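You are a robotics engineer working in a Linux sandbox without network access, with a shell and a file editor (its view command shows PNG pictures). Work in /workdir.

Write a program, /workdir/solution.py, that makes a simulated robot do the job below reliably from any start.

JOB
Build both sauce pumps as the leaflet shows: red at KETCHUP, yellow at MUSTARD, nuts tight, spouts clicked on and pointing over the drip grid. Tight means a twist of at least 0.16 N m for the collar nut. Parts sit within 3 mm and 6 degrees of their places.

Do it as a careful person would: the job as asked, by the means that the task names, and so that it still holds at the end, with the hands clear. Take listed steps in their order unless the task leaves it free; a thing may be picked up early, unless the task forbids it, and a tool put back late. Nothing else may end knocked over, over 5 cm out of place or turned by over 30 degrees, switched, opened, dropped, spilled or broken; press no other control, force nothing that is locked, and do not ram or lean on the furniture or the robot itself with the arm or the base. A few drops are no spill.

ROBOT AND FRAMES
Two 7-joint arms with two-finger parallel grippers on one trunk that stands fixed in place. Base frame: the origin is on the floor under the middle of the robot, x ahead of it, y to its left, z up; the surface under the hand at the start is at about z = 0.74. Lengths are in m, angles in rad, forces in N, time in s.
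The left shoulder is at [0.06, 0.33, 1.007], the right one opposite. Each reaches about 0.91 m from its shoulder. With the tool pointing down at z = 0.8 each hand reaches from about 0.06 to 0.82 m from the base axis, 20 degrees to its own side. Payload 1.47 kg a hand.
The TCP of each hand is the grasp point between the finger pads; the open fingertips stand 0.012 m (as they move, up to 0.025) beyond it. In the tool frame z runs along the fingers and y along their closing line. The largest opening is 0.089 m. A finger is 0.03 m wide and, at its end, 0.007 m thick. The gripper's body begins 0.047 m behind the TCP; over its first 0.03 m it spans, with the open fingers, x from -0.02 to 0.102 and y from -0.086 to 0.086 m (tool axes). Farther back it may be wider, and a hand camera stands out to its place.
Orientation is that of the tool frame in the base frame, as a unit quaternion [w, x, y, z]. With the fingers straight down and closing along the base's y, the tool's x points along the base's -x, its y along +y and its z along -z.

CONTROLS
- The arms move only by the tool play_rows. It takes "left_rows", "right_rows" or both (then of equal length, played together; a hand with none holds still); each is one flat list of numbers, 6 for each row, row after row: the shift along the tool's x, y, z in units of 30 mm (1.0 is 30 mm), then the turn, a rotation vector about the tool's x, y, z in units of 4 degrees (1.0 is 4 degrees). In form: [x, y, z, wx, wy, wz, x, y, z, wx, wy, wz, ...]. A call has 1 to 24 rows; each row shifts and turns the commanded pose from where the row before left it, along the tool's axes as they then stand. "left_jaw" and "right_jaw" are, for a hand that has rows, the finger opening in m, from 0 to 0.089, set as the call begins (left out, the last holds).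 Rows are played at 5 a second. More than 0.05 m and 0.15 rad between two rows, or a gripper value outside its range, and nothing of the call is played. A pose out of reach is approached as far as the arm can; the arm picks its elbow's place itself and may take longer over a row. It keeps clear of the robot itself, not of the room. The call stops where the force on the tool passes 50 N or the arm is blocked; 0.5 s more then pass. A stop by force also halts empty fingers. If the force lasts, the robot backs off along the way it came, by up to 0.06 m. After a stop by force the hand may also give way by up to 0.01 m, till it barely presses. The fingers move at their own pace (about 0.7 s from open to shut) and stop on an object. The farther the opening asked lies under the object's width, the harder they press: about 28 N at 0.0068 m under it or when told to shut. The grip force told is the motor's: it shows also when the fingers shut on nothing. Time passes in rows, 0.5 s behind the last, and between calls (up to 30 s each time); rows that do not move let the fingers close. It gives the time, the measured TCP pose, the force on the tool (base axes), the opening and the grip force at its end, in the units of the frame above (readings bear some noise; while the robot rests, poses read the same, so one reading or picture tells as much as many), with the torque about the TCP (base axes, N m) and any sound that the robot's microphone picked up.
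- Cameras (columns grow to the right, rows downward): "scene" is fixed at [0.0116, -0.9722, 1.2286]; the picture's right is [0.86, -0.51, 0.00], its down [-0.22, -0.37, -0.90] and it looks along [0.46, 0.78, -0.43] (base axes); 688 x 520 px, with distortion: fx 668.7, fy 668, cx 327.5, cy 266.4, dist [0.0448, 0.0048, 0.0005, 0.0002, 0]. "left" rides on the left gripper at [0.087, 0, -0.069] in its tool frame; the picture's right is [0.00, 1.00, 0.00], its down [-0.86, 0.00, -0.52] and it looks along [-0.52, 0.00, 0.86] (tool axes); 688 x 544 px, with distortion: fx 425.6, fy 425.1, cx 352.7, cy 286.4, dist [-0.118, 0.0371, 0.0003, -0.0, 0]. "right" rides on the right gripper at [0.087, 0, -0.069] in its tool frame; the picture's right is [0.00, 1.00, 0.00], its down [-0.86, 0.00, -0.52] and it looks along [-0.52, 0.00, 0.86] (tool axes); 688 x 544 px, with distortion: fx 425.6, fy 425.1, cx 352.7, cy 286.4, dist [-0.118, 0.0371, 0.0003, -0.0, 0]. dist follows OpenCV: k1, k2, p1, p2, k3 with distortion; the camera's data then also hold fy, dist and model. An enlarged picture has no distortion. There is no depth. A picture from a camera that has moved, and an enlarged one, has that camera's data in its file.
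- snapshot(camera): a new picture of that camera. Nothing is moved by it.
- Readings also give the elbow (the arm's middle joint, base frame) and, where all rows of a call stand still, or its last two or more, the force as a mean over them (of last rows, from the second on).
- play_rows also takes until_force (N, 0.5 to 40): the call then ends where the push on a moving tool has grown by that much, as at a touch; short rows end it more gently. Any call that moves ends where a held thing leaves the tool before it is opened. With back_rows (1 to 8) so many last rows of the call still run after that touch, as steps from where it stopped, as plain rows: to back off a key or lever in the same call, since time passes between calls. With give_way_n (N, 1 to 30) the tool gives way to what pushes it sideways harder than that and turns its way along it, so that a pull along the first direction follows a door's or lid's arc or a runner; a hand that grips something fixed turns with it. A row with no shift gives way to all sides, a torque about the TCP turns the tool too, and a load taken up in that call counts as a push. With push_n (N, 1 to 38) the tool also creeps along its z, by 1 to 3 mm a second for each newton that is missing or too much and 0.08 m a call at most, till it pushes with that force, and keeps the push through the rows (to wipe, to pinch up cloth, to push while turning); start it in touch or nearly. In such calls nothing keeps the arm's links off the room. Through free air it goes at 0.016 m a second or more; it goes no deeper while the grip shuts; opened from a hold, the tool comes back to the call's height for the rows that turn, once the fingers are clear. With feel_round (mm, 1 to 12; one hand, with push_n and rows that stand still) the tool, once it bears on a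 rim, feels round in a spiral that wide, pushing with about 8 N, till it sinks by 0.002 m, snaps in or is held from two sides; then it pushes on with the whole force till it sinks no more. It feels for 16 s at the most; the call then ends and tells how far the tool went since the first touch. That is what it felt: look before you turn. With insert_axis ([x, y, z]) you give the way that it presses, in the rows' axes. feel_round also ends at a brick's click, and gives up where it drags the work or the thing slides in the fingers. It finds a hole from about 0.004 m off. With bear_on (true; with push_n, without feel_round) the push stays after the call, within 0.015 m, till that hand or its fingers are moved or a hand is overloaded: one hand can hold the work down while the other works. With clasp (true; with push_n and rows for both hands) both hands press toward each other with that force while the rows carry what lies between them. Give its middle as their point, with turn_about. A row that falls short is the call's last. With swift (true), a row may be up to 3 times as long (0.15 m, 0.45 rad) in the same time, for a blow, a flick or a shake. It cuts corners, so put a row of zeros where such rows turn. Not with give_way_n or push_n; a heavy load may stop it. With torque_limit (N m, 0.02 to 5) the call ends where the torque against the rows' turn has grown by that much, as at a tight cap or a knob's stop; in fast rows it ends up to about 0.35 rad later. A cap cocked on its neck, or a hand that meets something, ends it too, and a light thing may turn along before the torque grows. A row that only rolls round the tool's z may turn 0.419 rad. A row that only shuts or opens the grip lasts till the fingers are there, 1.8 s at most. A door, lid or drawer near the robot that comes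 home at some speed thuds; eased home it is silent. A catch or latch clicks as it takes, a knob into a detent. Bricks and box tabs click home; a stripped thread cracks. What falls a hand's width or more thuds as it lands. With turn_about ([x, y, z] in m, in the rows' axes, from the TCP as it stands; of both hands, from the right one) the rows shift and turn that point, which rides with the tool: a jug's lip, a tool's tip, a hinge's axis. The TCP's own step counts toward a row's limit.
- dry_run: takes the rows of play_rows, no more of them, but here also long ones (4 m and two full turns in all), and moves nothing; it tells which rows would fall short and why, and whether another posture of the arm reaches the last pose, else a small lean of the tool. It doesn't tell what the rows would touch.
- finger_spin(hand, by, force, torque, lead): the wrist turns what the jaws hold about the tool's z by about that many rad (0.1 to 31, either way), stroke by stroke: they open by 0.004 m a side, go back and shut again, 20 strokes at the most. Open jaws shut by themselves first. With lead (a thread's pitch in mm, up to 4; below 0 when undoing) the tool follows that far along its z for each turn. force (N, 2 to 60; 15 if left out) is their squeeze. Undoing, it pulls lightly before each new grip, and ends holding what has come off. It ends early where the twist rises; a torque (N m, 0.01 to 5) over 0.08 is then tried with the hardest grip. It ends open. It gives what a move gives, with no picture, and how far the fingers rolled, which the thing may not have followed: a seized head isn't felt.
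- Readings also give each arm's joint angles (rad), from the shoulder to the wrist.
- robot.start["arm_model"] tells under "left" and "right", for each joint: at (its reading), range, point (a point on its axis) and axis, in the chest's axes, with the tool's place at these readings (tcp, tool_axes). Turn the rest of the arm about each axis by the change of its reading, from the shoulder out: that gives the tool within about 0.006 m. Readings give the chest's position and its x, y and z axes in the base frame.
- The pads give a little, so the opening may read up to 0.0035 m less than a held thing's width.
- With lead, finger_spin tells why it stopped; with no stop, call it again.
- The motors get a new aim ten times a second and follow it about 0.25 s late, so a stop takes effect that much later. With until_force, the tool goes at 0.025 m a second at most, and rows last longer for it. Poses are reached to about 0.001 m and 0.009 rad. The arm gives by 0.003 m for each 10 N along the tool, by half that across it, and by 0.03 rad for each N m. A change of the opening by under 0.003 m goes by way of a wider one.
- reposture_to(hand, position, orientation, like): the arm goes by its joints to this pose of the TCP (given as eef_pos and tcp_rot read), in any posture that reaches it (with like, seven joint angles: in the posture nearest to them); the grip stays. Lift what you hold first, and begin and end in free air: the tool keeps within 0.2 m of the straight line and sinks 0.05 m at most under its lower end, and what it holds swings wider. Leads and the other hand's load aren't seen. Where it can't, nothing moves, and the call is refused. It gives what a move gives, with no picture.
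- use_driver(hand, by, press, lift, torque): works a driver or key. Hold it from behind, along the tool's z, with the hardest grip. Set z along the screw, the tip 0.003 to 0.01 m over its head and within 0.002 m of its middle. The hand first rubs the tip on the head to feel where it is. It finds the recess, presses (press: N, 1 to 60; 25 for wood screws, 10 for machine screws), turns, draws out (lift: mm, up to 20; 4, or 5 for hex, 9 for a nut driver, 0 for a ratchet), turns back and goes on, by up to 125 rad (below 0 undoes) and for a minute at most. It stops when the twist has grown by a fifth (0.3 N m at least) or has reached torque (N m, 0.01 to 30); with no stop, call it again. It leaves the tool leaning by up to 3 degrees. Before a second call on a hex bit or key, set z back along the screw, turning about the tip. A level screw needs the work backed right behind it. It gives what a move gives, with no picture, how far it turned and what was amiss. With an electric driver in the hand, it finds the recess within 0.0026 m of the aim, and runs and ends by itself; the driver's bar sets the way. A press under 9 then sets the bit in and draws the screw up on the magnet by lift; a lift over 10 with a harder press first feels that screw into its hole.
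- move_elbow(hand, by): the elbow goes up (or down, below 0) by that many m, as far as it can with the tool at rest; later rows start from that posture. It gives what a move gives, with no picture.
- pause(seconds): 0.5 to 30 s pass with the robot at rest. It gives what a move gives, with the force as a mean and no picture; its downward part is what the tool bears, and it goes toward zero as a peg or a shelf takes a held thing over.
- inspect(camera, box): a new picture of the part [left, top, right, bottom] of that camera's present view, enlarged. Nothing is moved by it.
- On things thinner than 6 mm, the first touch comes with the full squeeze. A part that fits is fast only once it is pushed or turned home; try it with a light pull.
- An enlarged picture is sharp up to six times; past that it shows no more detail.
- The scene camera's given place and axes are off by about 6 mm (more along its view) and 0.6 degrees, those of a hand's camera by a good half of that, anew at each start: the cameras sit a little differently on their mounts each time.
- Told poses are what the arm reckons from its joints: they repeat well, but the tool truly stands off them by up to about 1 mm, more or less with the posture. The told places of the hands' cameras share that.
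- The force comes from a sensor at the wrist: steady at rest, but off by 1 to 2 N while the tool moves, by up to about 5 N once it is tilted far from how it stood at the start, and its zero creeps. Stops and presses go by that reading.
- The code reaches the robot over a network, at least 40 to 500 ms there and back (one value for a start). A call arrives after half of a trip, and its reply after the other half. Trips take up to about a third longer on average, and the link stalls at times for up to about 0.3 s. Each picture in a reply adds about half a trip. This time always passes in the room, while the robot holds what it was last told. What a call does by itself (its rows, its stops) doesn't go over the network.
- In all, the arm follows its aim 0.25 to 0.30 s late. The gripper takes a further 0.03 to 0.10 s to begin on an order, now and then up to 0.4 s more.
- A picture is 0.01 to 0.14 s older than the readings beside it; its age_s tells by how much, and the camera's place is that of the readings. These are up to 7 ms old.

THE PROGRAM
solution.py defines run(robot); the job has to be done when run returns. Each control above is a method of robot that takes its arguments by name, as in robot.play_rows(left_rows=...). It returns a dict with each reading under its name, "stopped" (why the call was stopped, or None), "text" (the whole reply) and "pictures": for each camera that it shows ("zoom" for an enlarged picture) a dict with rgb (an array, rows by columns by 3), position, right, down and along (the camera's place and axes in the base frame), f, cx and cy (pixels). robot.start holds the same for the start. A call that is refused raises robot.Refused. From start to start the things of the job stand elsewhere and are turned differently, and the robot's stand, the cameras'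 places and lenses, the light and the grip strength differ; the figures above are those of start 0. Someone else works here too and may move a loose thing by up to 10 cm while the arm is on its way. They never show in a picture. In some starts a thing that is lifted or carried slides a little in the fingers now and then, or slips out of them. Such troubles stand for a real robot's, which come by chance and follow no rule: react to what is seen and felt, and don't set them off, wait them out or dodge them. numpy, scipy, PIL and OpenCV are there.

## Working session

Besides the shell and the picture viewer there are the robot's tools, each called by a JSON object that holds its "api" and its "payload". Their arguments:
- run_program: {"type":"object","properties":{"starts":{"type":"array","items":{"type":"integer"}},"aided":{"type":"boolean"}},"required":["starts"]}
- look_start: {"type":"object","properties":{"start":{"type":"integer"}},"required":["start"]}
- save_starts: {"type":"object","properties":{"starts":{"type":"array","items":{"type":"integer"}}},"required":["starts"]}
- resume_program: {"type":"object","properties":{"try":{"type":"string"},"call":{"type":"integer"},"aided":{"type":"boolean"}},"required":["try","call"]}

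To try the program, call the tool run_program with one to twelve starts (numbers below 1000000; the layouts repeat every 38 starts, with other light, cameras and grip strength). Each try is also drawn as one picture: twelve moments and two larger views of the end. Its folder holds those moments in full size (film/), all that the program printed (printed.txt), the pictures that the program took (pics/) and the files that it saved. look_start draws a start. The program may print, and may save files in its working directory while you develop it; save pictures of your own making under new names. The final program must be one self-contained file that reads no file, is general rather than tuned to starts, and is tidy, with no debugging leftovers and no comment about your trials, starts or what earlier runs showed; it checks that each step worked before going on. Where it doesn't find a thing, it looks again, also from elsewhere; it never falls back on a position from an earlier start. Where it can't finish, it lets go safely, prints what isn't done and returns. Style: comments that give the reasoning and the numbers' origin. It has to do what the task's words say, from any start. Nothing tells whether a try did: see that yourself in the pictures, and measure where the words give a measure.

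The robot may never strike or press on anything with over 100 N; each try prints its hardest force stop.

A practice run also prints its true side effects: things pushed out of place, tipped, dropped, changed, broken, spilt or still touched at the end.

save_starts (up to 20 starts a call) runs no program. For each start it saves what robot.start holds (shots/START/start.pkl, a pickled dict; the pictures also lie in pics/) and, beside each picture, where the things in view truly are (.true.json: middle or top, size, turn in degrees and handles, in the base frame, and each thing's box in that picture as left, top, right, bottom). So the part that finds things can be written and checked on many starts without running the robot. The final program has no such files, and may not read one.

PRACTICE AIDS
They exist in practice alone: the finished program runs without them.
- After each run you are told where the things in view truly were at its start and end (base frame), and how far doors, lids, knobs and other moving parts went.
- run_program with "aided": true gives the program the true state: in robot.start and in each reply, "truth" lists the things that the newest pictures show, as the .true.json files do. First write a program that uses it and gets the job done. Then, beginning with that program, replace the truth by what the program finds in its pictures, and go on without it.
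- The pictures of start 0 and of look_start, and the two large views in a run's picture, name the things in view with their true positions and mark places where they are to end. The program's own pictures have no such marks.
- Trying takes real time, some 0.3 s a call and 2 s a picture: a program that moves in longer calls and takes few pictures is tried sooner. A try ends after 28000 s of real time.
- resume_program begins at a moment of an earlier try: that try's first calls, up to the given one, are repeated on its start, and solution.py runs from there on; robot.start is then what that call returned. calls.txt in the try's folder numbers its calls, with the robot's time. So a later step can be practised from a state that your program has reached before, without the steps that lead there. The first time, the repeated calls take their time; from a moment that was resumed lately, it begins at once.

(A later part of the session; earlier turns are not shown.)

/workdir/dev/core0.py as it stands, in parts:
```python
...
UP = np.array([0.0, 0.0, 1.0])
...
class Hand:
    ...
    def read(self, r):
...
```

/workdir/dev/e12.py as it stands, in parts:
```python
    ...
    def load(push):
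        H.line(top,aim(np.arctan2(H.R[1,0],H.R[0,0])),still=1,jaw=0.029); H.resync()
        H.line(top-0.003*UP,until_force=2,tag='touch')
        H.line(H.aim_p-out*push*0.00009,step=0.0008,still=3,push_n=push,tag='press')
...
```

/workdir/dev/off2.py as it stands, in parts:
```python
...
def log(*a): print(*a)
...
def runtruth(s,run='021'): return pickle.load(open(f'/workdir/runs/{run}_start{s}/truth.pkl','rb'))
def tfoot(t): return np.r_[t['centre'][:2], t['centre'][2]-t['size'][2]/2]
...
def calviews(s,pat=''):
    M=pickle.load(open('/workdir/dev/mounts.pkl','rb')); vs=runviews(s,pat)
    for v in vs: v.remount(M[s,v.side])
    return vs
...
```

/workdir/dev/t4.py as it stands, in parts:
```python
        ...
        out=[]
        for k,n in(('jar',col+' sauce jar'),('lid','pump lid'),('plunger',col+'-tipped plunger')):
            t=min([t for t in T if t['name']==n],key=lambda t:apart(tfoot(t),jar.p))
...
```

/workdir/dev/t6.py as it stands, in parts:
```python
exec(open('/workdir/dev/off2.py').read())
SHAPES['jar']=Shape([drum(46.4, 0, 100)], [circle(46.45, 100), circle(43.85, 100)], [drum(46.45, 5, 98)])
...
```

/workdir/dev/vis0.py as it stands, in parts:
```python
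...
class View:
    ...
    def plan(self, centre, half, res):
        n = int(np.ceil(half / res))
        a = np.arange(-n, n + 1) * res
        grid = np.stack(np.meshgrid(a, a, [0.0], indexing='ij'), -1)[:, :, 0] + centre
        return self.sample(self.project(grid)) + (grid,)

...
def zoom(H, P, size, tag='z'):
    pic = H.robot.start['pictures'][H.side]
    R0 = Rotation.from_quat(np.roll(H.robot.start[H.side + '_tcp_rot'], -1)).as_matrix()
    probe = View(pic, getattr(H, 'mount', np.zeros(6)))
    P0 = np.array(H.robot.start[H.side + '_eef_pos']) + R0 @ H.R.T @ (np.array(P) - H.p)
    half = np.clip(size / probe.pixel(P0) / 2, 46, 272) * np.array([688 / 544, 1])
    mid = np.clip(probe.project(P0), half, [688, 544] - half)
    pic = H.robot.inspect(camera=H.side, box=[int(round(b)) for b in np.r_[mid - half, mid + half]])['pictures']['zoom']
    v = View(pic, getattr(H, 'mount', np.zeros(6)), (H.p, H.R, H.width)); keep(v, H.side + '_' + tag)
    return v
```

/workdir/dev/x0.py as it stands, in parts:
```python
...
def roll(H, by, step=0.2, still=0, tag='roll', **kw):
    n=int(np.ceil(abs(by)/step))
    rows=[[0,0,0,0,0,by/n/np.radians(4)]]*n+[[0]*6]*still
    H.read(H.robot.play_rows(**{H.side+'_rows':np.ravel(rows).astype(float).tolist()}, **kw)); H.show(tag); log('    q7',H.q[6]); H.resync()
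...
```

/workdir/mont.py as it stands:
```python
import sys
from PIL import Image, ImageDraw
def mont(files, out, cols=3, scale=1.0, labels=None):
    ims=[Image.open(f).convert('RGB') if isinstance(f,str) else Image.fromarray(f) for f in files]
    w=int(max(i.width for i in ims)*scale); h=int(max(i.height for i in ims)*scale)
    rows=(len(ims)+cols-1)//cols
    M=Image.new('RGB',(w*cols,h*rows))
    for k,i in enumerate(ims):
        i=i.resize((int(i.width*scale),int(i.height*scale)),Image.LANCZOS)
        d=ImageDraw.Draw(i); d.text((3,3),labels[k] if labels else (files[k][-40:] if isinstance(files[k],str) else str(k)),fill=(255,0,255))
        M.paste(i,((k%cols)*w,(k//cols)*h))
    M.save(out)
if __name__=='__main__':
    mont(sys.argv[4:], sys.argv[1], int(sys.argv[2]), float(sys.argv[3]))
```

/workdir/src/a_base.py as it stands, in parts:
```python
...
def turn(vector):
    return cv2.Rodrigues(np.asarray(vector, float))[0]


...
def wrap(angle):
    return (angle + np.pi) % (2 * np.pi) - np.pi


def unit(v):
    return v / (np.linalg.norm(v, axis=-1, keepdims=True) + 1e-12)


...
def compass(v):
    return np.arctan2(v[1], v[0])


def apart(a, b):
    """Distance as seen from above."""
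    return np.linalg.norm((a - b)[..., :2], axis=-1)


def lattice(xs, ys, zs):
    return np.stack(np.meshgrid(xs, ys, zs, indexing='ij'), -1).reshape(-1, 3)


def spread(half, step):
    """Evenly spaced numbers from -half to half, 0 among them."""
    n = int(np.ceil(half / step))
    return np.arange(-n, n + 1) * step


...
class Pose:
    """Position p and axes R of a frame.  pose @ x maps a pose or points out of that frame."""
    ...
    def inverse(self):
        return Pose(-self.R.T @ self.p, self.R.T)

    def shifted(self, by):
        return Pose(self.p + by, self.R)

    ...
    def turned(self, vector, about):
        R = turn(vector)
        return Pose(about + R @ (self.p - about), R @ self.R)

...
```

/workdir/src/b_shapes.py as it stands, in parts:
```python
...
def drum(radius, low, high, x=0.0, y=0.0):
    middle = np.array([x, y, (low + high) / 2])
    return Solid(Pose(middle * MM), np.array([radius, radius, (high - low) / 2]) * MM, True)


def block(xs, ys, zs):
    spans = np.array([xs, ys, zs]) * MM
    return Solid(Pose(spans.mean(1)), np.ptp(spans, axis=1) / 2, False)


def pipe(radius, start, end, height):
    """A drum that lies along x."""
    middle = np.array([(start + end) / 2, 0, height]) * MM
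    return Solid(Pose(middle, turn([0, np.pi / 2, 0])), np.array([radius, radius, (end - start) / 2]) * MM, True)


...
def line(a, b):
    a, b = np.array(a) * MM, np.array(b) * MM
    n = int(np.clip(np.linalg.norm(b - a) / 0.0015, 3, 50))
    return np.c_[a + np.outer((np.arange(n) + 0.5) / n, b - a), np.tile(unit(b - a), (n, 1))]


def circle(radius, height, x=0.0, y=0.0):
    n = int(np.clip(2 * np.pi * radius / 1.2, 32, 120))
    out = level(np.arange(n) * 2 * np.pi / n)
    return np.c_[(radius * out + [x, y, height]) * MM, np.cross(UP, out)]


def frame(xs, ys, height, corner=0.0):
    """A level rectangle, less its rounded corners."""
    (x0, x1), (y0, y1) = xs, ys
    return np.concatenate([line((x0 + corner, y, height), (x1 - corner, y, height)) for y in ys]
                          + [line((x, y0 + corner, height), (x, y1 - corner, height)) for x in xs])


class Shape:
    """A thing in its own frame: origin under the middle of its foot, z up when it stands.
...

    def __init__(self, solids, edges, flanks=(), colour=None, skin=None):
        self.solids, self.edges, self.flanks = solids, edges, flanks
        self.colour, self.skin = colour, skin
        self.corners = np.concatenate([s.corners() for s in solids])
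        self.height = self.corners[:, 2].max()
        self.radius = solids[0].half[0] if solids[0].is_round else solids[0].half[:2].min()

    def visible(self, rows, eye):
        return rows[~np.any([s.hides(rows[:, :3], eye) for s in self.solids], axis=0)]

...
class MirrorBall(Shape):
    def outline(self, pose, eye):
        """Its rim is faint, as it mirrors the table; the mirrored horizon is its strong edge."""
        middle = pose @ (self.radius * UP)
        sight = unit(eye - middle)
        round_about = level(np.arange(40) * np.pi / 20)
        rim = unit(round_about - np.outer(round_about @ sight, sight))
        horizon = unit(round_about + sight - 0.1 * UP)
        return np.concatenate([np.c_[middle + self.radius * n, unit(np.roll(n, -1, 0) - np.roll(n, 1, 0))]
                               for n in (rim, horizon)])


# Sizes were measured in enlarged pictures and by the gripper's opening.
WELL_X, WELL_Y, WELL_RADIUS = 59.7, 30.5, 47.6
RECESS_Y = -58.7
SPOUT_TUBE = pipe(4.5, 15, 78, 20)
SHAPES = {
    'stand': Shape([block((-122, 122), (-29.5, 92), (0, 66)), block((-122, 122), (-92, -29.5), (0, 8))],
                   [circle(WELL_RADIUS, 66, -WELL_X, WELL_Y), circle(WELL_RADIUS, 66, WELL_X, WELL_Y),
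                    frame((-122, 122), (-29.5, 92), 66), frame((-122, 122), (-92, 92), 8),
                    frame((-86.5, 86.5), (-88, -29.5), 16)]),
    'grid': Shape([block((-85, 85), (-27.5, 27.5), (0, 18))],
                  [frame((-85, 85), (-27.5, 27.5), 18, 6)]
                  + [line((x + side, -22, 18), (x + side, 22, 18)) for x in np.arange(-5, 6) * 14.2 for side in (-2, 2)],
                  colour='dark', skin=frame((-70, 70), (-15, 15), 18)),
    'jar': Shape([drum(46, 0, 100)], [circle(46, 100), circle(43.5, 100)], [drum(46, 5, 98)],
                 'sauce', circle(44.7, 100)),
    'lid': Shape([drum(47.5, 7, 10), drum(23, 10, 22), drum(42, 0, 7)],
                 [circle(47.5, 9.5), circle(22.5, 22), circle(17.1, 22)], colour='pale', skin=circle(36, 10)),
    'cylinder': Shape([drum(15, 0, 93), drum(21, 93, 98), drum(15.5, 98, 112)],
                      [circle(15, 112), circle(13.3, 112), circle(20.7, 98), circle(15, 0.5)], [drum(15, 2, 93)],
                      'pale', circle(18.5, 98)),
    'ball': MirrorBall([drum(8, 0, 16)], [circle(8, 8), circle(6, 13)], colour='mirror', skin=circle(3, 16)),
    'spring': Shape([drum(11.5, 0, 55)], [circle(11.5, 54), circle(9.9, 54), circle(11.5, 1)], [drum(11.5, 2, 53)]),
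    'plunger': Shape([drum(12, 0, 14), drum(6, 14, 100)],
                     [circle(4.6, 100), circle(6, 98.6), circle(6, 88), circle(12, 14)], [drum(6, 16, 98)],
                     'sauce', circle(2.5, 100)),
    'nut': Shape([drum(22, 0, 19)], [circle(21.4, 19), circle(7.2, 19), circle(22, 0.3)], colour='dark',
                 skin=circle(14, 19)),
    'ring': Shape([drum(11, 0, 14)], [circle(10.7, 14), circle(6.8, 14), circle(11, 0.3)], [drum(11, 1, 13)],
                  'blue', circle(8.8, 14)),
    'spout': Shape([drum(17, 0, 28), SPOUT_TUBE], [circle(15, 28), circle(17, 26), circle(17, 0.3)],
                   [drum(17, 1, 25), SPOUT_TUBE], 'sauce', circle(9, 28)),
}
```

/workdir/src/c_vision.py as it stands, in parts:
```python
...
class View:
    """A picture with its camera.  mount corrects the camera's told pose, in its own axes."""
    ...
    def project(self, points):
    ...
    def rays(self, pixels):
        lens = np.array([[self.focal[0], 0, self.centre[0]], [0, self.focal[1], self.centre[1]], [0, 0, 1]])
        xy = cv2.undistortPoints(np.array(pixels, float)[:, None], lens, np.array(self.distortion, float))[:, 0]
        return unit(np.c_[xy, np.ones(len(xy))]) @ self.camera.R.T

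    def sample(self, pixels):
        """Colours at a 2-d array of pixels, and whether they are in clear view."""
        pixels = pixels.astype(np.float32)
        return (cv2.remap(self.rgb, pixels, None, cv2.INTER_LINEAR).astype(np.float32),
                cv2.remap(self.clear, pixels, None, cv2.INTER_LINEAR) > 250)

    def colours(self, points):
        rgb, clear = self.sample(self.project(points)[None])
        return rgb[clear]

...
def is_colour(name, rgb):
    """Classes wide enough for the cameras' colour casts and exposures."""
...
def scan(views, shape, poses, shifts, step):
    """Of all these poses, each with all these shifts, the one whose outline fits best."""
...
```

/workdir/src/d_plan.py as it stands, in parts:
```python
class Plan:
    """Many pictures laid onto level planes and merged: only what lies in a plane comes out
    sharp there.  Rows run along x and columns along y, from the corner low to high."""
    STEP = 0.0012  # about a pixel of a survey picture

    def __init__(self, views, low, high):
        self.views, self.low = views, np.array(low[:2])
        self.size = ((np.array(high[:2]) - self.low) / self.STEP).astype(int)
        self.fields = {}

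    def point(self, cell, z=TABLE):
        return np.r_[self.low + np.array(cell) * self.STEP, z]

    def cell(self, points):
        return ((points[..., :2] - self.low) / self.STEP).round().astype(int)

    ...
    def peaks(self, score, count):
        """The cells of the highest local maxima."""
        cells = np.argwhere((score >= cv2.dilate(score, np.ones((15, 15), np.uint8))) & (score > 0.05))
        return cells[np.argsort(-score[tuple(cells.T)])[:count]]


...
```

View /workdir/v/m1.png

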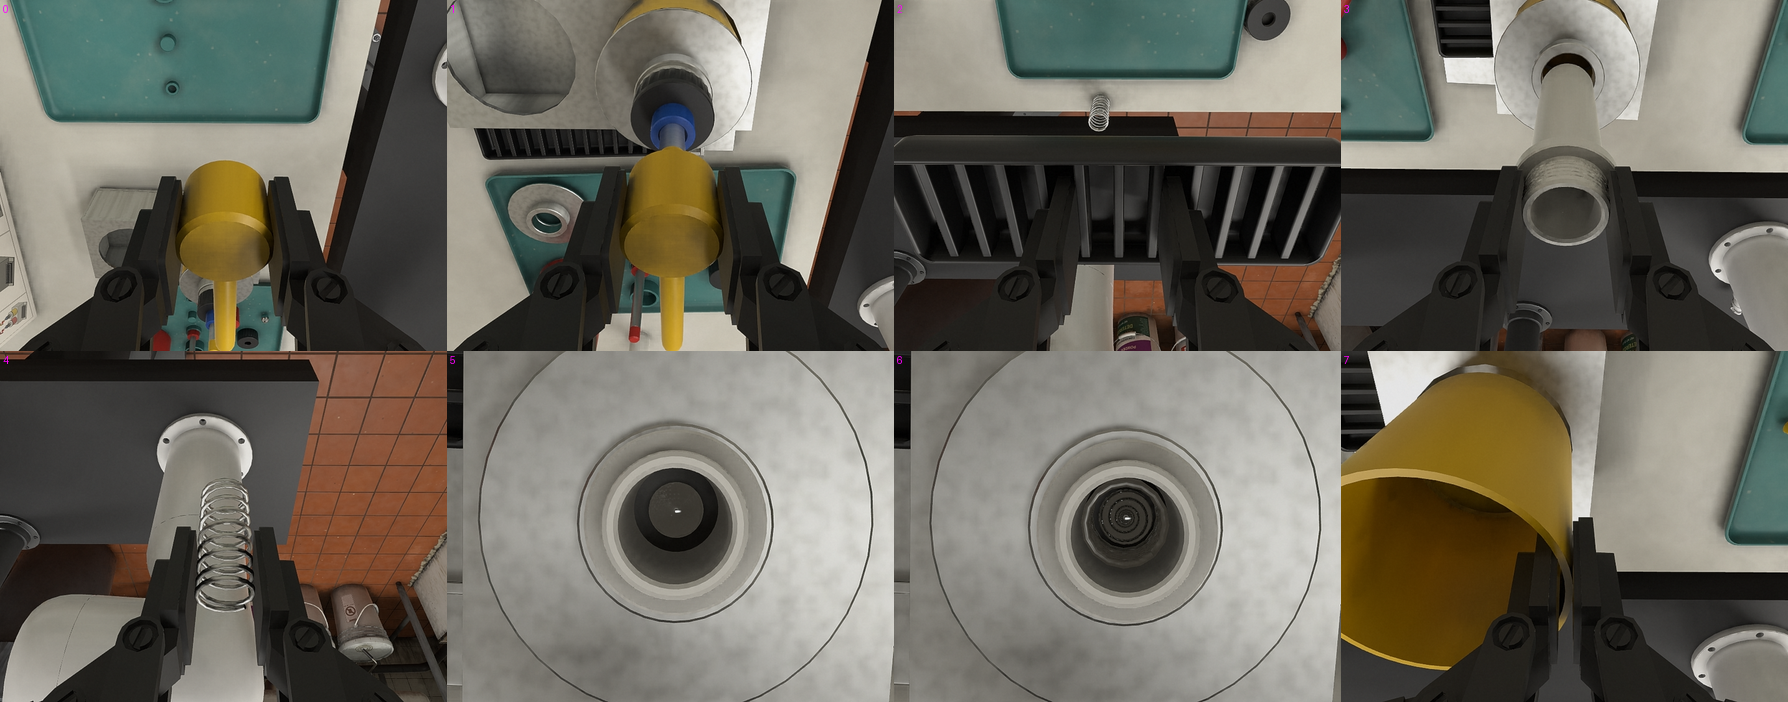

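```bash
cd /workdir && python3 - <<'E'
import re
s=open('src/b_shapes.py').read()
a=s.index('# Sizes were measured')
s=s[:a]+'''# Sizes were measured in enlarged pictures and by the gripper's opening.
WELL_X, WELL_Y, RECESS_Y = 60, 30, -59.5  # in the stand, whose front is toward its -y
SPOUT_TUBE = pipe(4.3, 15, 84, 20)


def tray(side):
    """A tray with its row of holders; the two trays are mirror images of each other."""
    holders = [(19.5, 16, 85), (15.5, 16, 28), (7.3, 16, -30), (7.6, 11, -85)]
    rims = ([block((-130, 130), (k * 163, k * 170), (0, 14.5)) for k in (-1, 1)]
            + [block((k * 123, k * 130), (-170, 170), (0, 14.5)) for k in (-1, 1)])
    return Shape(rims + [drum(r, 4, h, side * x, 9.5) for r, h, x in holders],
                 [frame((-129.7, 129.7), (-169.2, 169.2), 14, 18)] + [circle(r, h, side * x, 9.5) for r, h, x in holders])


TRAYS = [tray(-1), tray(1)]
SHAPES = {
    'stand': Shape([block((-122, 122), (-30, 92), (0, 65.6)), block((-122, 122), (-92, -30), (0, 8)),
                    block((-90, 90), (-92, -30), (8, 14.5))],
                   [circle(47.5, 65.6, -WELL_X, WELL_Y), circle(47.5, 65.6, WELL_X, WELL_Y),
                    frame((-122, 122), (-30, 92), 65.6), frame((-122, 122), (-92, 92), 8),
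                    frame((-87, 87), (-89, 0), 14.5), frame((-90, 90), (-92, 0), 14.5)]),
    'grid': Shape([block((-85, 85), (-27.5, 27.5), (0, 16))],
                  [frame((-84.7, 84.7), (-27.3, 27.3), 18, 6), frame((-82.3, 82.3), (-24.6, 24.6), 18, 4)]
                  + [line((x + side, -20, 16), (x + side, 20, 16)) for x in np.arange(-5, 6) * 14 for side in (-1.6, 1.6)],
                  colour='dark', skin=[frame((-70, 70), (-15, 15), 16)]),
    'jar': Shape([drum(46.4, 0, 100)], [circle(46.45, 100), circle(43.85, 100)], [drum(46.5, 5, 98)],
                 'sauce', [circle(45.1, 100), circle(46.4, 70)]),
    'lid': Shape([drum(47.5, 7, 10), drum(22.8, 10, 22), drum(42, 0, 7)],
                 [circle(47.4, 10), circle(22.3, 22), circle(16.8, 22)], colour='pale', skin=[circle(36, 10)]),
    'cylinder': Shape([drum(21, 93, 98), drum(15, 0, 93), drum(15.5, 98, 112)],
                      [circle(15, 112), circle(13.2, 112), circle(20.6, 98), circle(15.1, 0.5)], [drum(15.2, 2, 93)],
                      'pale', [circle(18.5, 98), circle(15, 50)]),
    'ball': MirrorBall([drum(8, 0, 16)], [], colour='mirror', skin=[circle(3, 16)]),
    'spring': Shape([drum(11.3, 0, 53)], [circle(11.3, 53), circle(9.7, 53), circle(11.3, 1)], [drum(11.2, 2, 52)]),
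    'plunger': Shape([drum(12, 0, 14), drum(6, 14, 100)],
                     [circle(4.8, 100), circle(6, 98.6), circle(6, 88), circle(12, 14)], [drum(6, 16, 98)],
                     'sauce', [circle(2.5, 100), circle(6, 94), circle(9.5, 14)]),
    'nut': Shape([drum(22, 0, 19)], [circle(21.5, 19), circle(7.3, 19), circle(21.9, 0.3)], colour='dark',
                 skin=[circle(14, 19), circle(22, 10)]),
    'ring': Shape([drum(11, 0, 14)], [circle(10.7, 14), circle(6.6, 14), circle(10.9, 0.3)], [drum(10.9, 1, 13)],
                  'blue', [circle(8.8, 14), circle(11, 7)]),
    'spout': Shape([drum(17, 0, 28), SPOUT_TUBE], [circle(15, 28), circle(17, 26), circle(17, 0.3)],
                   [drum(17, 1, 25), SPOUT_TUBE], 'sauce', [circle(9, 28), circle(17, 13)]),
}

'''
s=s.replace("colour=None, skin=None)","colour=None, skin=())")
s=s.replace('''        horizon = unit(round_about + sight - 0.1 * UP)''','''        horizon = unit(round_about + sight)''')
open('src/b_shapes.py','w').write(s)
E
cat > dev/t7.py <<'E'
exec(open('/workdir/dev/off2.py').read())
ims=[]
for s in (0,2,5,6,9,11,13,14):
    S=pickle.load(open(f'shots/{s}/start.pkl','rb')); v=View(S['pictures']['scene'],np.zeros(6))
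    side='right' if v.eye[1]<0 else 'left'
    T=Pose(S[side+'_eef_pos'],Rotation.from_quat(np.roll(S[side+'_tcp_rot'],-1)).as_matrix())
    e=T.inverse()@v.eye; az=compass(e)
    # plane through the tool axis, facing the camera
    u=np.array([-np.sin(az),np.cos(az),0]); res=0.0007
    xs,zs=spread(.14,res),np.arange(-.33,.04,res)
    G=T@(xs[None,:,None]*u+zs[:,None,None]*UP); img=v.sample(v.project(G))[0].astype(np.uint8).copy()
    for z in np.arange(-.3,.03,.05): r=int((z+.33)/res); cv2.line(img,(0,r),(12,r),(255,0,255)); cv2.putText(img,f'{z*1e3:.0f}',(14,r+4),0,.35,(255,0,255))
    for x in spread(.12,.02): c=int(len(xs)//2+x/res); cv2.line(img,(c,len(zs)-10),(c,len(zs)),(255,0,255)); cv2.putText(img,f'{x*1e3:.0f}',(c-10,len(zs)-14),0,.3,(255,0,255))
    if img.mean()>60: ims.append((img,f'{s} az{np.degrees(az):.0f} el{np.degrees(np.arcsin(-unit(e)[2])):.0f}'))
mont([i for i,_ in ims[:5]],'v/m1.png',5,1.0,[l for _,l in ims[:5]])
E
python3 dev/t7.py
```

```text
(no output)
```

View /workdir/v/m1.png

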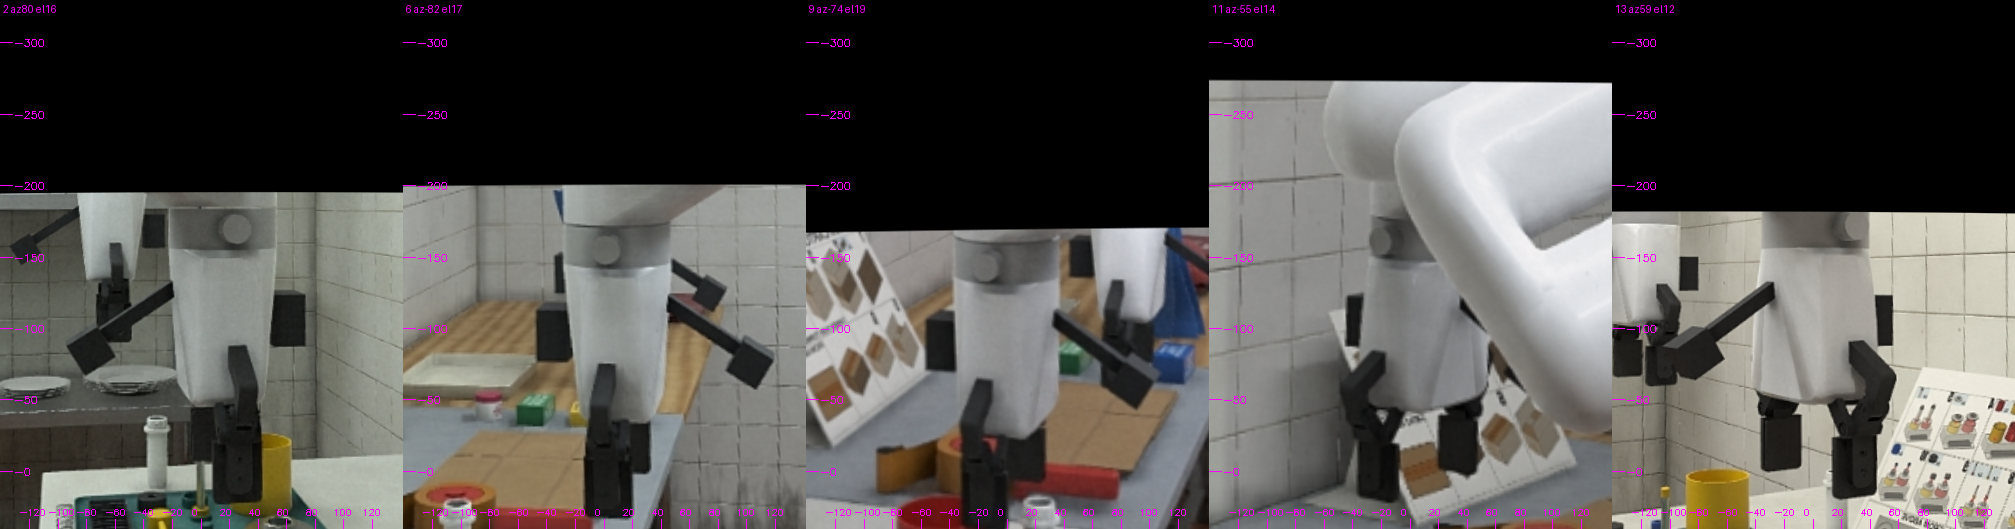

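```bash
cd /workdir && python3 - <<'E'
s=open('src/d_plan.py').read()
s=s.replace('''    STEP = 0.0012  # about a pixel of a survey picture

    def __init__(self, views, low, high):
        self.views, self.low = views, np.array(low[:2])
''','''
    def __init__(self, views, low, high, step):
        self.views, self.low, self.step = views, np.array(low[:2]), step
''').replace('self.STEP','self.step')
open('src/d_plan.py','w').write(s)
s=open('src/b_shapes.py').read()
s=s.replace('''[circle(r, h, side * x, 9.5) for r, h, x in holders])''','''[circle(r, h, side * x, 9.5) for r, h, x in holders],
                 colour='teal', skin=[frame((-120, 120), (-160, 160), 4)])''')
s=s.replace('''TRAYS = [tray(-1), tray(1)]
SHAPES = {
''','''SHAPES = {
    'tray': tray(1),
    'mirrored tray': tray(-1),
''')
open('src/b_shapes.py','w').write(s)
E
cat > src/e_bench.py <<'E'

# ---------------------------------------------------------------- what stands where

WANTED = {'stand': 1, 'grid': 1, 'jar': 2, 'lid': 2, 'spout': 2, 'nut': 2, 'plunger': 2, 'ring': 2,
          'cylinder': 2, 'spring': 2, 'ball': 2}  # the plainest things first
# The turn after which a thing looks the same again; all others are round.
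PERIOD = {'tray': 2 * np.pi, 'stand': 2 * np.pi, 'grid': np.pi, 'spout': 2 * np.pi}
ON_FLOOR = [0.01, 0.01, 0, 0, 0, 0.1]  # the leeway of a thing that rests on a level surface


class Thing:
    def __init__(self, kind, pose, colour=None, shape=None):
        self.kind, self.pose, self.colour = kind, pose, colour
        self.shape = shape or SHAPES[kind]
        self.pump = None  # the pump that it has been built into

    def __str__(self):
        return f'{self.colour} {self.kind}' if self.colour else self.kind

    @property
    def middle(self):
        return self.pose @ (self.shape.height / 2 * UP)

    def columns(self, pose=None):
        """Its solids as upright columns with rounded outlines, rows of
        [x, y, yaw, half length, half width, rounding, top]."""
        pose, rows = pose or self.pose, []
        for solid in self.shape.solids:
            corners, own = pose @ solid.corners(), pose @ solid.pose
            if solid.is_round and abs(own.R[2, 2]) > 0.99:
                rows.append([*own.p[:2], 0, 0, 0, solid.half[0], corners[:, 2].max()])
            else:
                middle, size, angle = cv2.minAreaRect(corners[:, :2].astype(np.float32))
                rows.append([*middle, np.radians(angle), size[0] / 2, size[1] / 2, 0, corners[:, 2].max()])
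        return np.array(rows)


def sideways(points, columns):
    """Distances from above between each point and each column; below 0 inside."""
    dx, dy = points[..., 0, None] - columns[:, 0], points[..., 1, None] - columns[:, 1]
    c, s = np.cos(columns[:, 2]), np.sin(columns[:, 2])
    a, b = np.abs(c * dx + s * dy) - columns[:, 3], np.abs(c * dy - s * dx) - columns[:, 4]
    return np.hypot(np.maximum(a, 0), np.maximum(b, 0)) + np.minimum(np.maximum(a, b), 0) - columns[:, 5]


def colour_of(views, shape, pose):
    """Which of the shape's colours its skin shows there; None if it shows none of them."""
    if shape.colour is None:
        return 'any'
    skin, best = np.concatenate(shape.skin), (0.55, None)
    for name in ('red', 'yellow') if shape.colour == 'sauce' else (shape.colour,):
        seen = [v.colours(pose @ shape.visible(skin, pose.inverse() @ v.eye)[:, :3]) for v in views]
        shares = sorted(is_colour(name, rgb).mean() for rgb in seen if len(rgb) > 5)
        if shares and np.mean(shares[-2:]) > best[0]:
            best = np.mean(shares[-2:]), name
    return best[1]


def views_of(views, point, count=4):
    """The views that show a point most steeply."""
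    showing = [v for v in views if len(v.colours(point[None]))]
    return sorted(showing, key=lambda v: apart(v.eye, point))[:count]


def find_leaflet(views):
    """The leaflet as a staircase of blocks under the slanted plane that its print lies in."""
    sift, points = cv2.SIFT_create(1200), [np.zeros((0, 3))]
    marks = [(v, *sift.detectAndCompute(cv2.cvtColor(v.rgb, cv2.COLOR_RGB2GRAY), v.clear)) for v in views]
    for i, (a, keys_a, looks_a) in enumerate(marks):
        for b, keys_b, looks_b in marks[:i]:
            if not 0.1 < apart(a.eye, b.eye) < 0.32 or min(len(keys_a), len(keys_b)) < 2:
                continue
            pairs = [m for m, n in cv2.BFMatcher().knnMatch(looks_a, looks_b, k=2) if m.distance < 0.75 * n.distance]
            if pairs:
                u, v = a.rays([keys_a[m.queryIdx].pt for m in pairs]), b.rays([keys_b[m.trainIdx].pt for m in pairs])
                normal = np.cross(u, v)
                depth = (np.cross(b.eye - a.eye, v) * normal).sum(1) / ((normal ** 2).sum(1) + 1e-12)
                meet = (np.abs(unit(normal) @ (b.eye - a.eye)) < 0.003) & (depth > 0.1) & (depth < 0.8)
                points.append((a.eye + depth[:, None] * u)[meet])
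    points = np.concatenate(points)
    points = points[(points[:, 2] > TABLE + 0.02) & (np.abs(points[:, 1]) < 0.5)]
    chance, board = np.random.default_rng(0), points[:0]
    for a, b, c in chance.choice(points, (2000, 3)) if len(points) else ():
        normal = unit(np.cross(b - a, c - a))
        near = np.abs((points - a) @ normal) < 0.004
        if 0.25 < abs(normal[2]) < 0.85 and near.sum() > len(board):
            board = points[near]
    if len(board) < 25:
        return None
    normal = np.linalg.svd(board - board.mean(0), full_matrices=False)[2][2]
    normal *= np.sign(normal[2])
    slope = np.hypot(normal[0], normal[1]) / normal[2]
    pose = Pose(board.mean(0), turn(compass(-normal) * UP))
    pose = Pose(pose @ [(TABLE - pose.p[2]) / slope, 0, TABLE - pose.p[2]], pose.R)
    local = pose.inverse() @ board / MM
    log('leaflet', len(points), len(board), pose, round(slope, 2), np.percentile(local, [0, 1, 99, 100], axis=0).round().T.tolist())  #DBG
    across = np.percentile(local[:, 1], [1, 99]) + [-40, 40]  # the print ends short of the board's sides
    tops = np.arange(20, 281, 20)                             # the board is about 270 mm high
    steps = [block(((top - 20) / slope - 5, 280 / slope + 40), across, (0, top)) for top in tops]
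    return Thing('leaflet', pose, shape=Shape(steps, []))


class Bench:
    """All that is known to stand on the table."""

    def __init__(self):
        self.things = []

    def all(self, *kinds):
        return [t for t in self.things if t.kind in kinds]

    def columns(self, spare=()):
        return np.concatenate([np.zeros((0, 7))] + [t.columns() for t in self.things if t not in spare])

    def floor(self, point):
        on_tray = any((np.abs(t.pose.inverse() @ point)[:2] < [0.127, 0.167]).all() for t in self.all('tray'))
        return TRAY_FLOOR if on_tray else TABLE

    def is_taken(self, kind, pose):
        """Whether a known thing already fills the place."""
        if kind == 'tray':
            return any(apart(t.pose.p, pose.p) < 0.25 for t in self.all('tray'))
        middle = pose @ (SHAPES[kind].height / 2 * UP)
        columns = self.columns(spare=self.all('tray', 'leaflet'))
        return bool((sideways(middle, columns) < 0.003).any())

    def candidates(self, plan, kind, rests):
        """The likeliest poses in the plan, out of these ways of resting turned to every yaw."""
        shape = SHAPES[kind]
        best, which, poses = np.zeros(plan.size, np.float32), np.zeros(plan.size, int), []
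        for rest, period in rests:
            # From one yaw to the next, the thing's far ends move by about four cells.
            count = max(1, int(period * apart(rest @ shape.corners, np.zeros(3)).max() / (4 * plan.step)))
            for yaw in np.arange(count) * period / count:
                poses.append(Pose([0, 0, TABLE + 0.002], turn(yaw * UP)) @ rest)
                score = plan.score(shape, poses[-1])
                which[score > best] = len(poses) - 1
                best = np.maximum(best, score)
        for cell in plan.peaks(best, 40):
            pose = poses[which[tuple(cell)]]
            spot = plan.point(cell, pose.p[2] - 0.002)
            yield Pose(spot + (self.floor(spot) - TABLE) * UP, pose.R), best[tuple(cell)]

    def confirm(self, views, kind, pose):
        """Fit a candidate to the views.  Gives how well the two best of them agree, and the thing."""
        views = views_of(views, pose @ (SHAPES[kind].height * UP))
        if len(views) < 2 or self.is_taken(kind, pose) or not colour_of(views, SHAPES[kind], pose):
            return 0.0, None
        options = [(SHAPES[kind], pose)]
        if kind == 'tray':
            options = [(SHAPES[k], pose.turned(a * UP, pose.p)) for k in ('tray', 'mirrored tray') for a in (0, np.pi)]
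        if kind == 'ball':  # in its cup it lies 5 mm higher
            options.append((SHAPES[kind], pose.shifted(0.005 * UP)))
        results = []
        for shape, start in options:
            yaws = spread(0.04, 0.02) if kind in PERIOD else [0.0]
            shifts = lattice(spread(0.003, 0.001), spread(0.003, 0.001), [0])
            start = scan(views[:3], shape, [start.turned(a * UP, start.p) for a in yaws], shifts, 0.001)
            fitted, shares = fit(views, shape, start, ON_FLOOR)
            colour = colour_of(views, shape, fitted)
            thing = Thing(kind, fitted, colour if shape.colour == 'sauce' else None, shape)
            results.append((np.sort(shares)[-2:].mean() * bool(colour), thing))
        return max(results, key=lambda r: r[0])

    def detect(self, plan, kind, count, rests=None):
        """Add up to count things of a kind, the clearest first.  Gives those added."""
        rests = rests or [(Pose(), PERIOD.get(kind, 0.0))]
        found, added = [], []
        for pose, score in self.candidates(plan, kind, rests):
            agreement, thing = self.confirm(plan.views, kind, pose)
            if thing: found.append((agreement, score, thing))
            if len(found) >= count + 4:
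                break
        found.sort(key=lambda f: -f[0] - f[1])
        log('  ', kind, ' '.join(f'{a:.2f}/{s:.2f}' for a, s, t in found[:count + 2]))  #DBG
        for agreement, score, thing in found:
            twin = thing.colour and any(t.colour == thing.colour for t in self.all(kind))
            if agreement > 0.45 and len(added) < count and not twin and not self.is_taken(kind, thing.pose):
                self.things.append(thing)
                added.append(thing)
        return added

E
cat > dev/t8.py <<'E'
exec(open('/workdir/dev/off2.py').read())
import io
NAME={'stand':'stand','grid':'grid','jar':'jar','lid':'pump lid','plunger':'plunger','ring':'portion','cylinder':'cyl','spring':'spring','ball':'ball'}
ims=[]
for s in [int(a) for a in sys.argv[1:]]:
    buf=[]; log=lambda *a: buf.append(' '.join(str(x) for x in a))
    T=runtruth(s); vs=calviews(s,'survey'); t0=time.time()
    B=Bench(); lo,hi=(0.15,-0.85),(1.05,0.68)
    coarse,fine=Plan(vs,lo,hi,0.0024),Plan(vs,lo,hi,0.0012)
    L=find_leaflet(vs); B.things.append(L); t1=time.time()
    B.detect(coarse,'tray',2)
    err=[]
    for k,n in WANTED.items():
        got=B.detect(coarse if k in('stand','grid','jar') else fine,k,n)
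        if len(got)<n: err.append(f'MISSING {k}')
        for g in got:
            if k in NAME:
                t=min([t for t in T if NAME[k] in t['name']],key=lambda t:apart(tfoot(t),g.pose.p)); e=apart(np.array(t['centre']),g.pose.p)*1e3
                if e>3 or (k=='stand' and abs(wrap(g.pose.yaw-np.radians(t['yaw'])))>.03): err.append(f'{k} {e:.0f} {g.pose}')
    print(s,f'{t1-t0:.0f}s {time.time()-t0:.0f}s',err,re.sub(' +',' ',' '.join(buf)).replace('0.','.'))
    res=0.003
    X,Y=np.meshgrid(np.arange(1.2,0.15,-res),np.arange(0.7,-0.85,-res),indexing='ij'); G=np.stack([X,Y,X*0+0.742],-1)
    best=np.full(X.shape,9.0); out=np.zeros(X.shape+(3,),np.uint8)
    for v in vs:
        img,ok=v.sample(v.project(G)); d=np.linalg.norm(G[...,:2]-v.eye[:2],axis=2); d[~ok|(d>0.5)]=10
        m=d<best; out[m]=img[m]; best[m]=d[m]
    d=sideways(G,B.columns()); out[(np.abs(d)<0.0014).any(-1)]=(255,0,255)
    cv2.imwrite(f'v/det{s}.png',out[...,::-1])
E
(python3 dev/t8.py 0 1 2 3 4 5 > v/o1.txt 2>&1 &  python3 dev/t8.py 6 7 9 10 17 18 > v/o2.txt 2>&1; wait); cat v/o1.txt v/o2.txt | cut -c1-900
```

```text
/workdir/src/b_shapes.py:34: RuntimeWarning: divide by zero encountered in scalar divide
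  opening = np.arccos(min(r / np.hypot(local[0], local[1]), 1.0))
0 2s 70s ['MISSING ring', 'ball 170 [292.3 347.0 740.0 y-0.4 t0.0]'] leaflet 265 223 [71.7 27.3 74.0 y-8.3 t.0] 1.72 [[12.0, 15.0, 117.0, 12.0], [-233.0, -212.0, 15.0, 151.0], [2.0, 24.0, 201.0, 203.0]] tray .75/.66 .74/.64 stand .92/.69 .52/.39 .38/.31 grid .91/.62 .77/.58 .20/.30 jar .99/.86 .98/.84 lid .99/.86 .97/.85 .34/.29 .33/.28 spout .84/.90 .78/.89 .34/.41 nut .97/.79 .92/.83 .52/.44 .50/.44 plunger .93/.74 .91/.71 ring .95/.83 cylinder .82/.72 .73/.71 .39/.34 .23/.33 spring .85/.69 .91/.53 .47/.43 .29/.56 ball .71/.85 .92/.62 .88/.62 .74/.57
1 2s 72s [] leaflet 170 105 [876.5 -163.3 74.0 y-8.9 t.0] 1.72 [[1.0, 11.0, 9.0, 97.0], [-21.0, -204.0, 169.0, 171.0], [2.0, 21.0, 155.0, 168.0]] tray .81/.64 .72/.67 .35/.43 .43/.35 stand .88/.64 .52/.40 .38/.37 grid .93/.65 .69/.56 jar .99/.92 .96/.94 lid .98/.87 .99/.85 .38/.27 .39/.23 spout .87/.85 .75/.89 .47/.45 .37/.41 nut .97/.75 .91/.80 .53/.43 plunger .92/.77 .90/.74 ring .99/.83 .99/.75 cylinder .74/.77 .64/.72 .54/.38 .54/.36 spring .84/.56 .67/.53 .52/.65 .52/.51 ball .67/.52 .73/.46 .66/.49 .61/.51
2 2s 73s ['ball 391 [921.9 11.0 745.0 y-1.4 t0.0]'] leaflet 327 253 [774.1 82.1 74.0 y-5.6 t.0] 1.72 [[11.0, 12.0, 112.0, 136.0], [-224.0, -213.0, 156.0, 163.0], [2.0, 21.0, 194.0, 233.0]] tray .78/.65 .68/.63 .27/.35 .29/.26 stand .94/.60 .57/.43 .38/.34 grid .96/.57 .82/.56 .32/.28 jar .97/.87 .99/.84 lid .99/.88 1.00/.87 .39/.19 .36/.20 spout .85/.88 .82/.89 .42/.33 .28/.32 nut .96/.83 .96/.76 .56/.41 .00/.25 plunger .88/.74 .92/.67 ring .99/.82 .98/.80 cylinder .76/.73 .71/.74 .29/.33 spring .88/.67 .85/.55 .52/.60 .45/.45 ball .89/.66 .61/.46 .62/.38 .54/.33
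3 3s 77s ['ball 268 [629.9 -299.1 749.0 y0.8 t0.0]'] leaflet 222 149 [856.4 44.2 74.0 y-15.0 t.0] 1.71 [[7.0, 1.0, 112.0, 114.0], [-173.0, -169.0, 206.0, 208.0], [2.0, 23.0, 192.0, 195.0]] tray .74/.62 .60/.63 .35/.40 .36/.29 stand .92/.67 .46/.44 .42/.33 grid .88/.59 .77/.57 .21/.25 jar .96/.95 .95/.88 lid .99/.84 .94/.79 .39/.22 .27/.34 spout .86/.84 .74/.87 .32/.36 .32/.31 nut .93/.78 .86/.72 .55/.40 .46/.27 plunger .92/.72 .89/.72 ring .95/.80 .98/.77 cylinder .72/.82 .63/.68 .47/.25 spring .78/.55 .82/.45 .51/.48 .44/.46 ball .77/.51 .69/.52 .69/.48 .60/.43
4 2s 70s [] leaflet 182 113 [868.5 -124.4 74.0 y2.0 t.0] 1.76 [[11.0, 14.0, 91.0, 92.0], [-237.0, -236.0, 136.0, 142.0], [2.0, 24.0, 16.0, 16.0]] tray .76/.68 .71/.65 .51/.29 .37/.39 stand .93/.67 .55/.44 .43/.40 grid .96/.68 .33/.29 jar .99/.90 .97/.91 lid .96/.84 .96/.82 .39/.34 .43/.28 spout .87/.86 .77/.90 .45/.36 .36/.45 nut .97/.81 .95/.80 plunger .93/.75 .90/.72 ring .99/.84 .97/.83 cylinder .68/.67 .65/.70 .52/.38 .52/.36 spring .77/.62 .84/.48 .57/.52 .56/.52 ball .88/.52 .72/.42 .62/.47 .62/.45
5 2s 75s ['ball 18 [537.3 -347.4 744.0 y1.4 t0.0]'] leaflet 258 194 [774.6 -97.7 74.0 y-6.6 t.0] 1.73 [[1.0, 14.0, 117.0, 125.0], [-232.0, -222.0, 149.0, 155.0], [21.0, 22.0, 201.0, 214.0]] tray .76/.61 .72/.56 .23/.34 stand .88/.67 .54/.43 .36/.35 grid .93/.74 .32/.31 .30/.30 jar .99/.91 .95/.91 lid 1.00/.88 .99/.84 .49/.32 .32/.25 spout .83/.89 .74/.88 .39/.51 .35/.48 nut .92/.79 .90/.72 .50/.44 .50/.36 plunger .89/.74 .89/.69 ring .98/.84 .92/.83 cylinder .74/.84 .65/.87 .23/.29 .17/.31 spring .84/.60 .82/.60 .52/.66 .43/.41 ball .84/.59 .76/.60 .51/.49 .51/.43
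/workdir/src/b_shapes.py:34: RuntimeWarning: divide by zero encountered in scalar divide
  opening = np.arccos(min(r / np.hypot(local[0], local[1]), 1.0))
6 2s 71s ['ball 214 [579.0 19.8 744.0 y-1.2 t0.0]'] leaflet 230 156 [808.4 -193.7 74.0 y-1.0 t.0] 1.74 [[1.0, 13.0, 114.0, 115.0], [-22.0, -21.0, 167.0, 173.0], [2.0, 22.0, 198.0, 205.0]] tray .82/.63 .63/.58 .42/.27 .36/.32 stand .90/.67 .60/.46 .37/.36 grid .96/.68 .23/.27 jar .99/.92 .98/.90 lid .98/.86 .97/.84 .28/.36 .32/.25 spout .80/.87 .73/.88 .43/.45 .41/.41 nut .97/.77 .93/.79 .52/.39 .53/.25 plunger .89/.73 .84/.74 ring .99/.86 .99/.85 cylinder .79/.73 .58/.86 .46/.34 .45/.32 spring .77/.51 .83/.45 .55/.63 .39/.52 ball .74/.62 .78/.50 .60/.42 .61/.39
7 2s 69s ['spring 20 [590.8 525.1 740.0 y0.0 t0.0]', 'ball 263 [559.6 203.5 744.0 y0.4 t0.0]'] leaflet 316 258 [864.1 77.7 74.0 y14.4 t.0] 1.76 [[9.0, 11.0, 113.0, 117.0], [-212.0, -204.0, 176.0, 177.0], [22.0, 22.0, 199.0, 202.0]] tray .69/.67 .52/.62 .28/.26 stand .89/.64 .48/.38 .37/.33 grid .89/.62 .30/.27 .23/.27 jar .99/.91 .94/.91 lid .97/.84 .96/.84 .45/.35 .32/.31 spout .70/.90 .72/.87 .33/.38 nut .94/.82 .90/.82 .46/.42 .47/.35 plunger .90/.77 .90/.69 ring .97/.84 .90/.84 cylinder .54/.85 .60/.77 .44/.30 .43/.29 spring .66/.57 .52/.62 .47/.49 .45/.50 ball .77/.58 .78/.53 .63/.55 .55/.55
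9 2s 72s ['cylinder 3 [734.7 -388.1 740.0 y-0.0 t0.0]'] leaflet 229 155 [778.7 -104.9 74.0 y3.5 t.0] 1.74 [[8.0, 15.0, 117.0, 12.0], [-235.0, -232.0, 139.0, 14.0], [22.0, 25.0, 202.0, 206.0]] tray .76/.67 .75/.53 .40/.29 .30/.30 stand .88/.64 .49/.39 .32/.39 grid .94/.70 .37/.30 .32/.29 jar .99/.90 .99/.89 lid 1.00/.85 .97/.82 .36/.33 .35/.30 spout .93/.89 .79/.90 .41/.50 .42/.35 nut .94/.79 .94/.78 plunger .92/.72 .89/.71 ring .99/.85 .97/.86 cylinder .68/.86 .68/.77 .50/.34 .43/.31 spring .79/.60 .85/.52 .46/.62 .36/.56 ball .74/.49 .68/.42 .57/.37 .53/.39
10 2s 74s [] leaflet 204 119 [861.9 -35.0 74.0 y.2 t.0] 1.74 [[9.0, 1.0, 92.0, 93.0], [-228.0, -218.0, 149.0, 151.0], [21.0, 22.0, 16.0, 161.0]] tray .73/.64 .57/.65 .39/.28 stand .94/.63 .60/.39 .43/.39 grid .94/.72 .35/.28 .30/.30 jar .99/.90 .93/.91 lid .97/.85 .94/.84 .44/.25 .42/.26 spout .84/.88 .77/.84 .39/.40 .40/.33 nut .97/.84 .84/.77 .57/.40 .54/.29 plunger .90/.73 .88/.70 ring .98/.84 .93/.77 cylinder .72/.72 .59/.73 .48/.32 .45/.32 spring .83/.52 .71/.61 .53/.53 .44/.50 ball .66/.65 .74/.55 .58/.55 .57/.48
17 2s 70s ['MISSING jar', 'ball 177 [619.6 -334.8 744.0 y1.8 t0.0]'] leaflet 156 77 [884.0 -91.8 74.0 y-12.1 t.0] 1.66 [[14.0, 14.0, 81.0, 92.0], [-219.0, -212.0, 161.0, 161.0], [23.0, 27.0, 134.0, 154.0]] tray .69/.68 .72/.57 .39/.35 .40/.32 stand .83/.67 .53/.44 .40/.36 grid .92/.67 .26/.29 .21/.27 jar .98/.91 lid .97/.84 .96/.82 .39/.25 .38/.23 spout .77/.89 .78/.84 .39/.39 .00/.32 nut .91/.81 .91/.75 .54/.36 plunger .92/.71 .84/.70 ring .95/.80 .96/.76 cylinder .71/.73 .64/.77 .46/.30 .38/.32 spring .80/.59 .78/.57 .57/.47 .52/.49 ball .86/.57 .85/.56 .70/.49 .64/.43
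18 2s 74s ['ball 71 [614.2 -336.4 744.0 y-0.1 t0.0]'] leaflet 194 136 [873.0 -116.9 74.0 y17.2 t.0] 1.76 [[9.0, 13.0, 86.0, 87.0], [-244.0, -237.0, 133.0, 141.0], [2.0, 23.0, 152.0, 152.0]] tray .74/.65 .63/.63 .26/.29 stand .89/.62 .52/.42 .38/.37 grid .96/.66 .88/.61 .24/.26 jar .99/.90 .91/.89 lid .96/.84 .94/.85 .43/.27 .41/.24 spout .77/.90 .76/.85 .34/.41 nut .87/.77 .87/.74 .48/.41 .53/.25 plunger .91/.72 .88/.68 ring .96/.83 .97/.82 cylinder .70/.67 .60/.76 .48/.35 .42/.31 spring .86/.53 .74/.50 .52/.51 .44/.48 ball .82/.52 .80/.53 .68/.52 .55/.50
```

```bash
cd /workdir && cat > dev/t9.py <<'E'
exec(open('/workdir/dev/off2.py').read())
rows=[]
F={0:[(0.2923,0.347,0.74)],2:[(0.9219,0.011,0.745)],3:[(0.6299,-0.2991,0.749)],5:[(0.5373,-0.3474,0.744)],7:[(0.5596,0.2035,0.744)],17:[(0.6196,-0.3348,0.744)]}
for s in (0,2,3,5,7,17,6,18):
    T=runtruth(s); vs=calviews(s,'survey'); row=[]
    P=[np.array(t['centre']) for t in T if 'ball' in t['name']]+[np.array(p)+[0,0,.008] for p in F.get(s,[(0.5,0,0.74)])]+[np.array(t['centre']) for t in T if 'spring' in t['name']][:1]
    for p in P:
        g=views_of(vs,p,3)
        for v in (g+g+g)[:3]:
            row.append(cv2.resize(cv2.getRectSubPix(v.rgb,(40,40),tuple(v.project(p))),None,fx=3,fy=3,interpolation=cv2.INTER_CUBIC))
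    rows.append(np.hstack(row))
cv2.imwrite('v/m1.png',np.vstack(rows)[...,::-1])
E
python3 dev/t9.py
```

```text
(no output)
```

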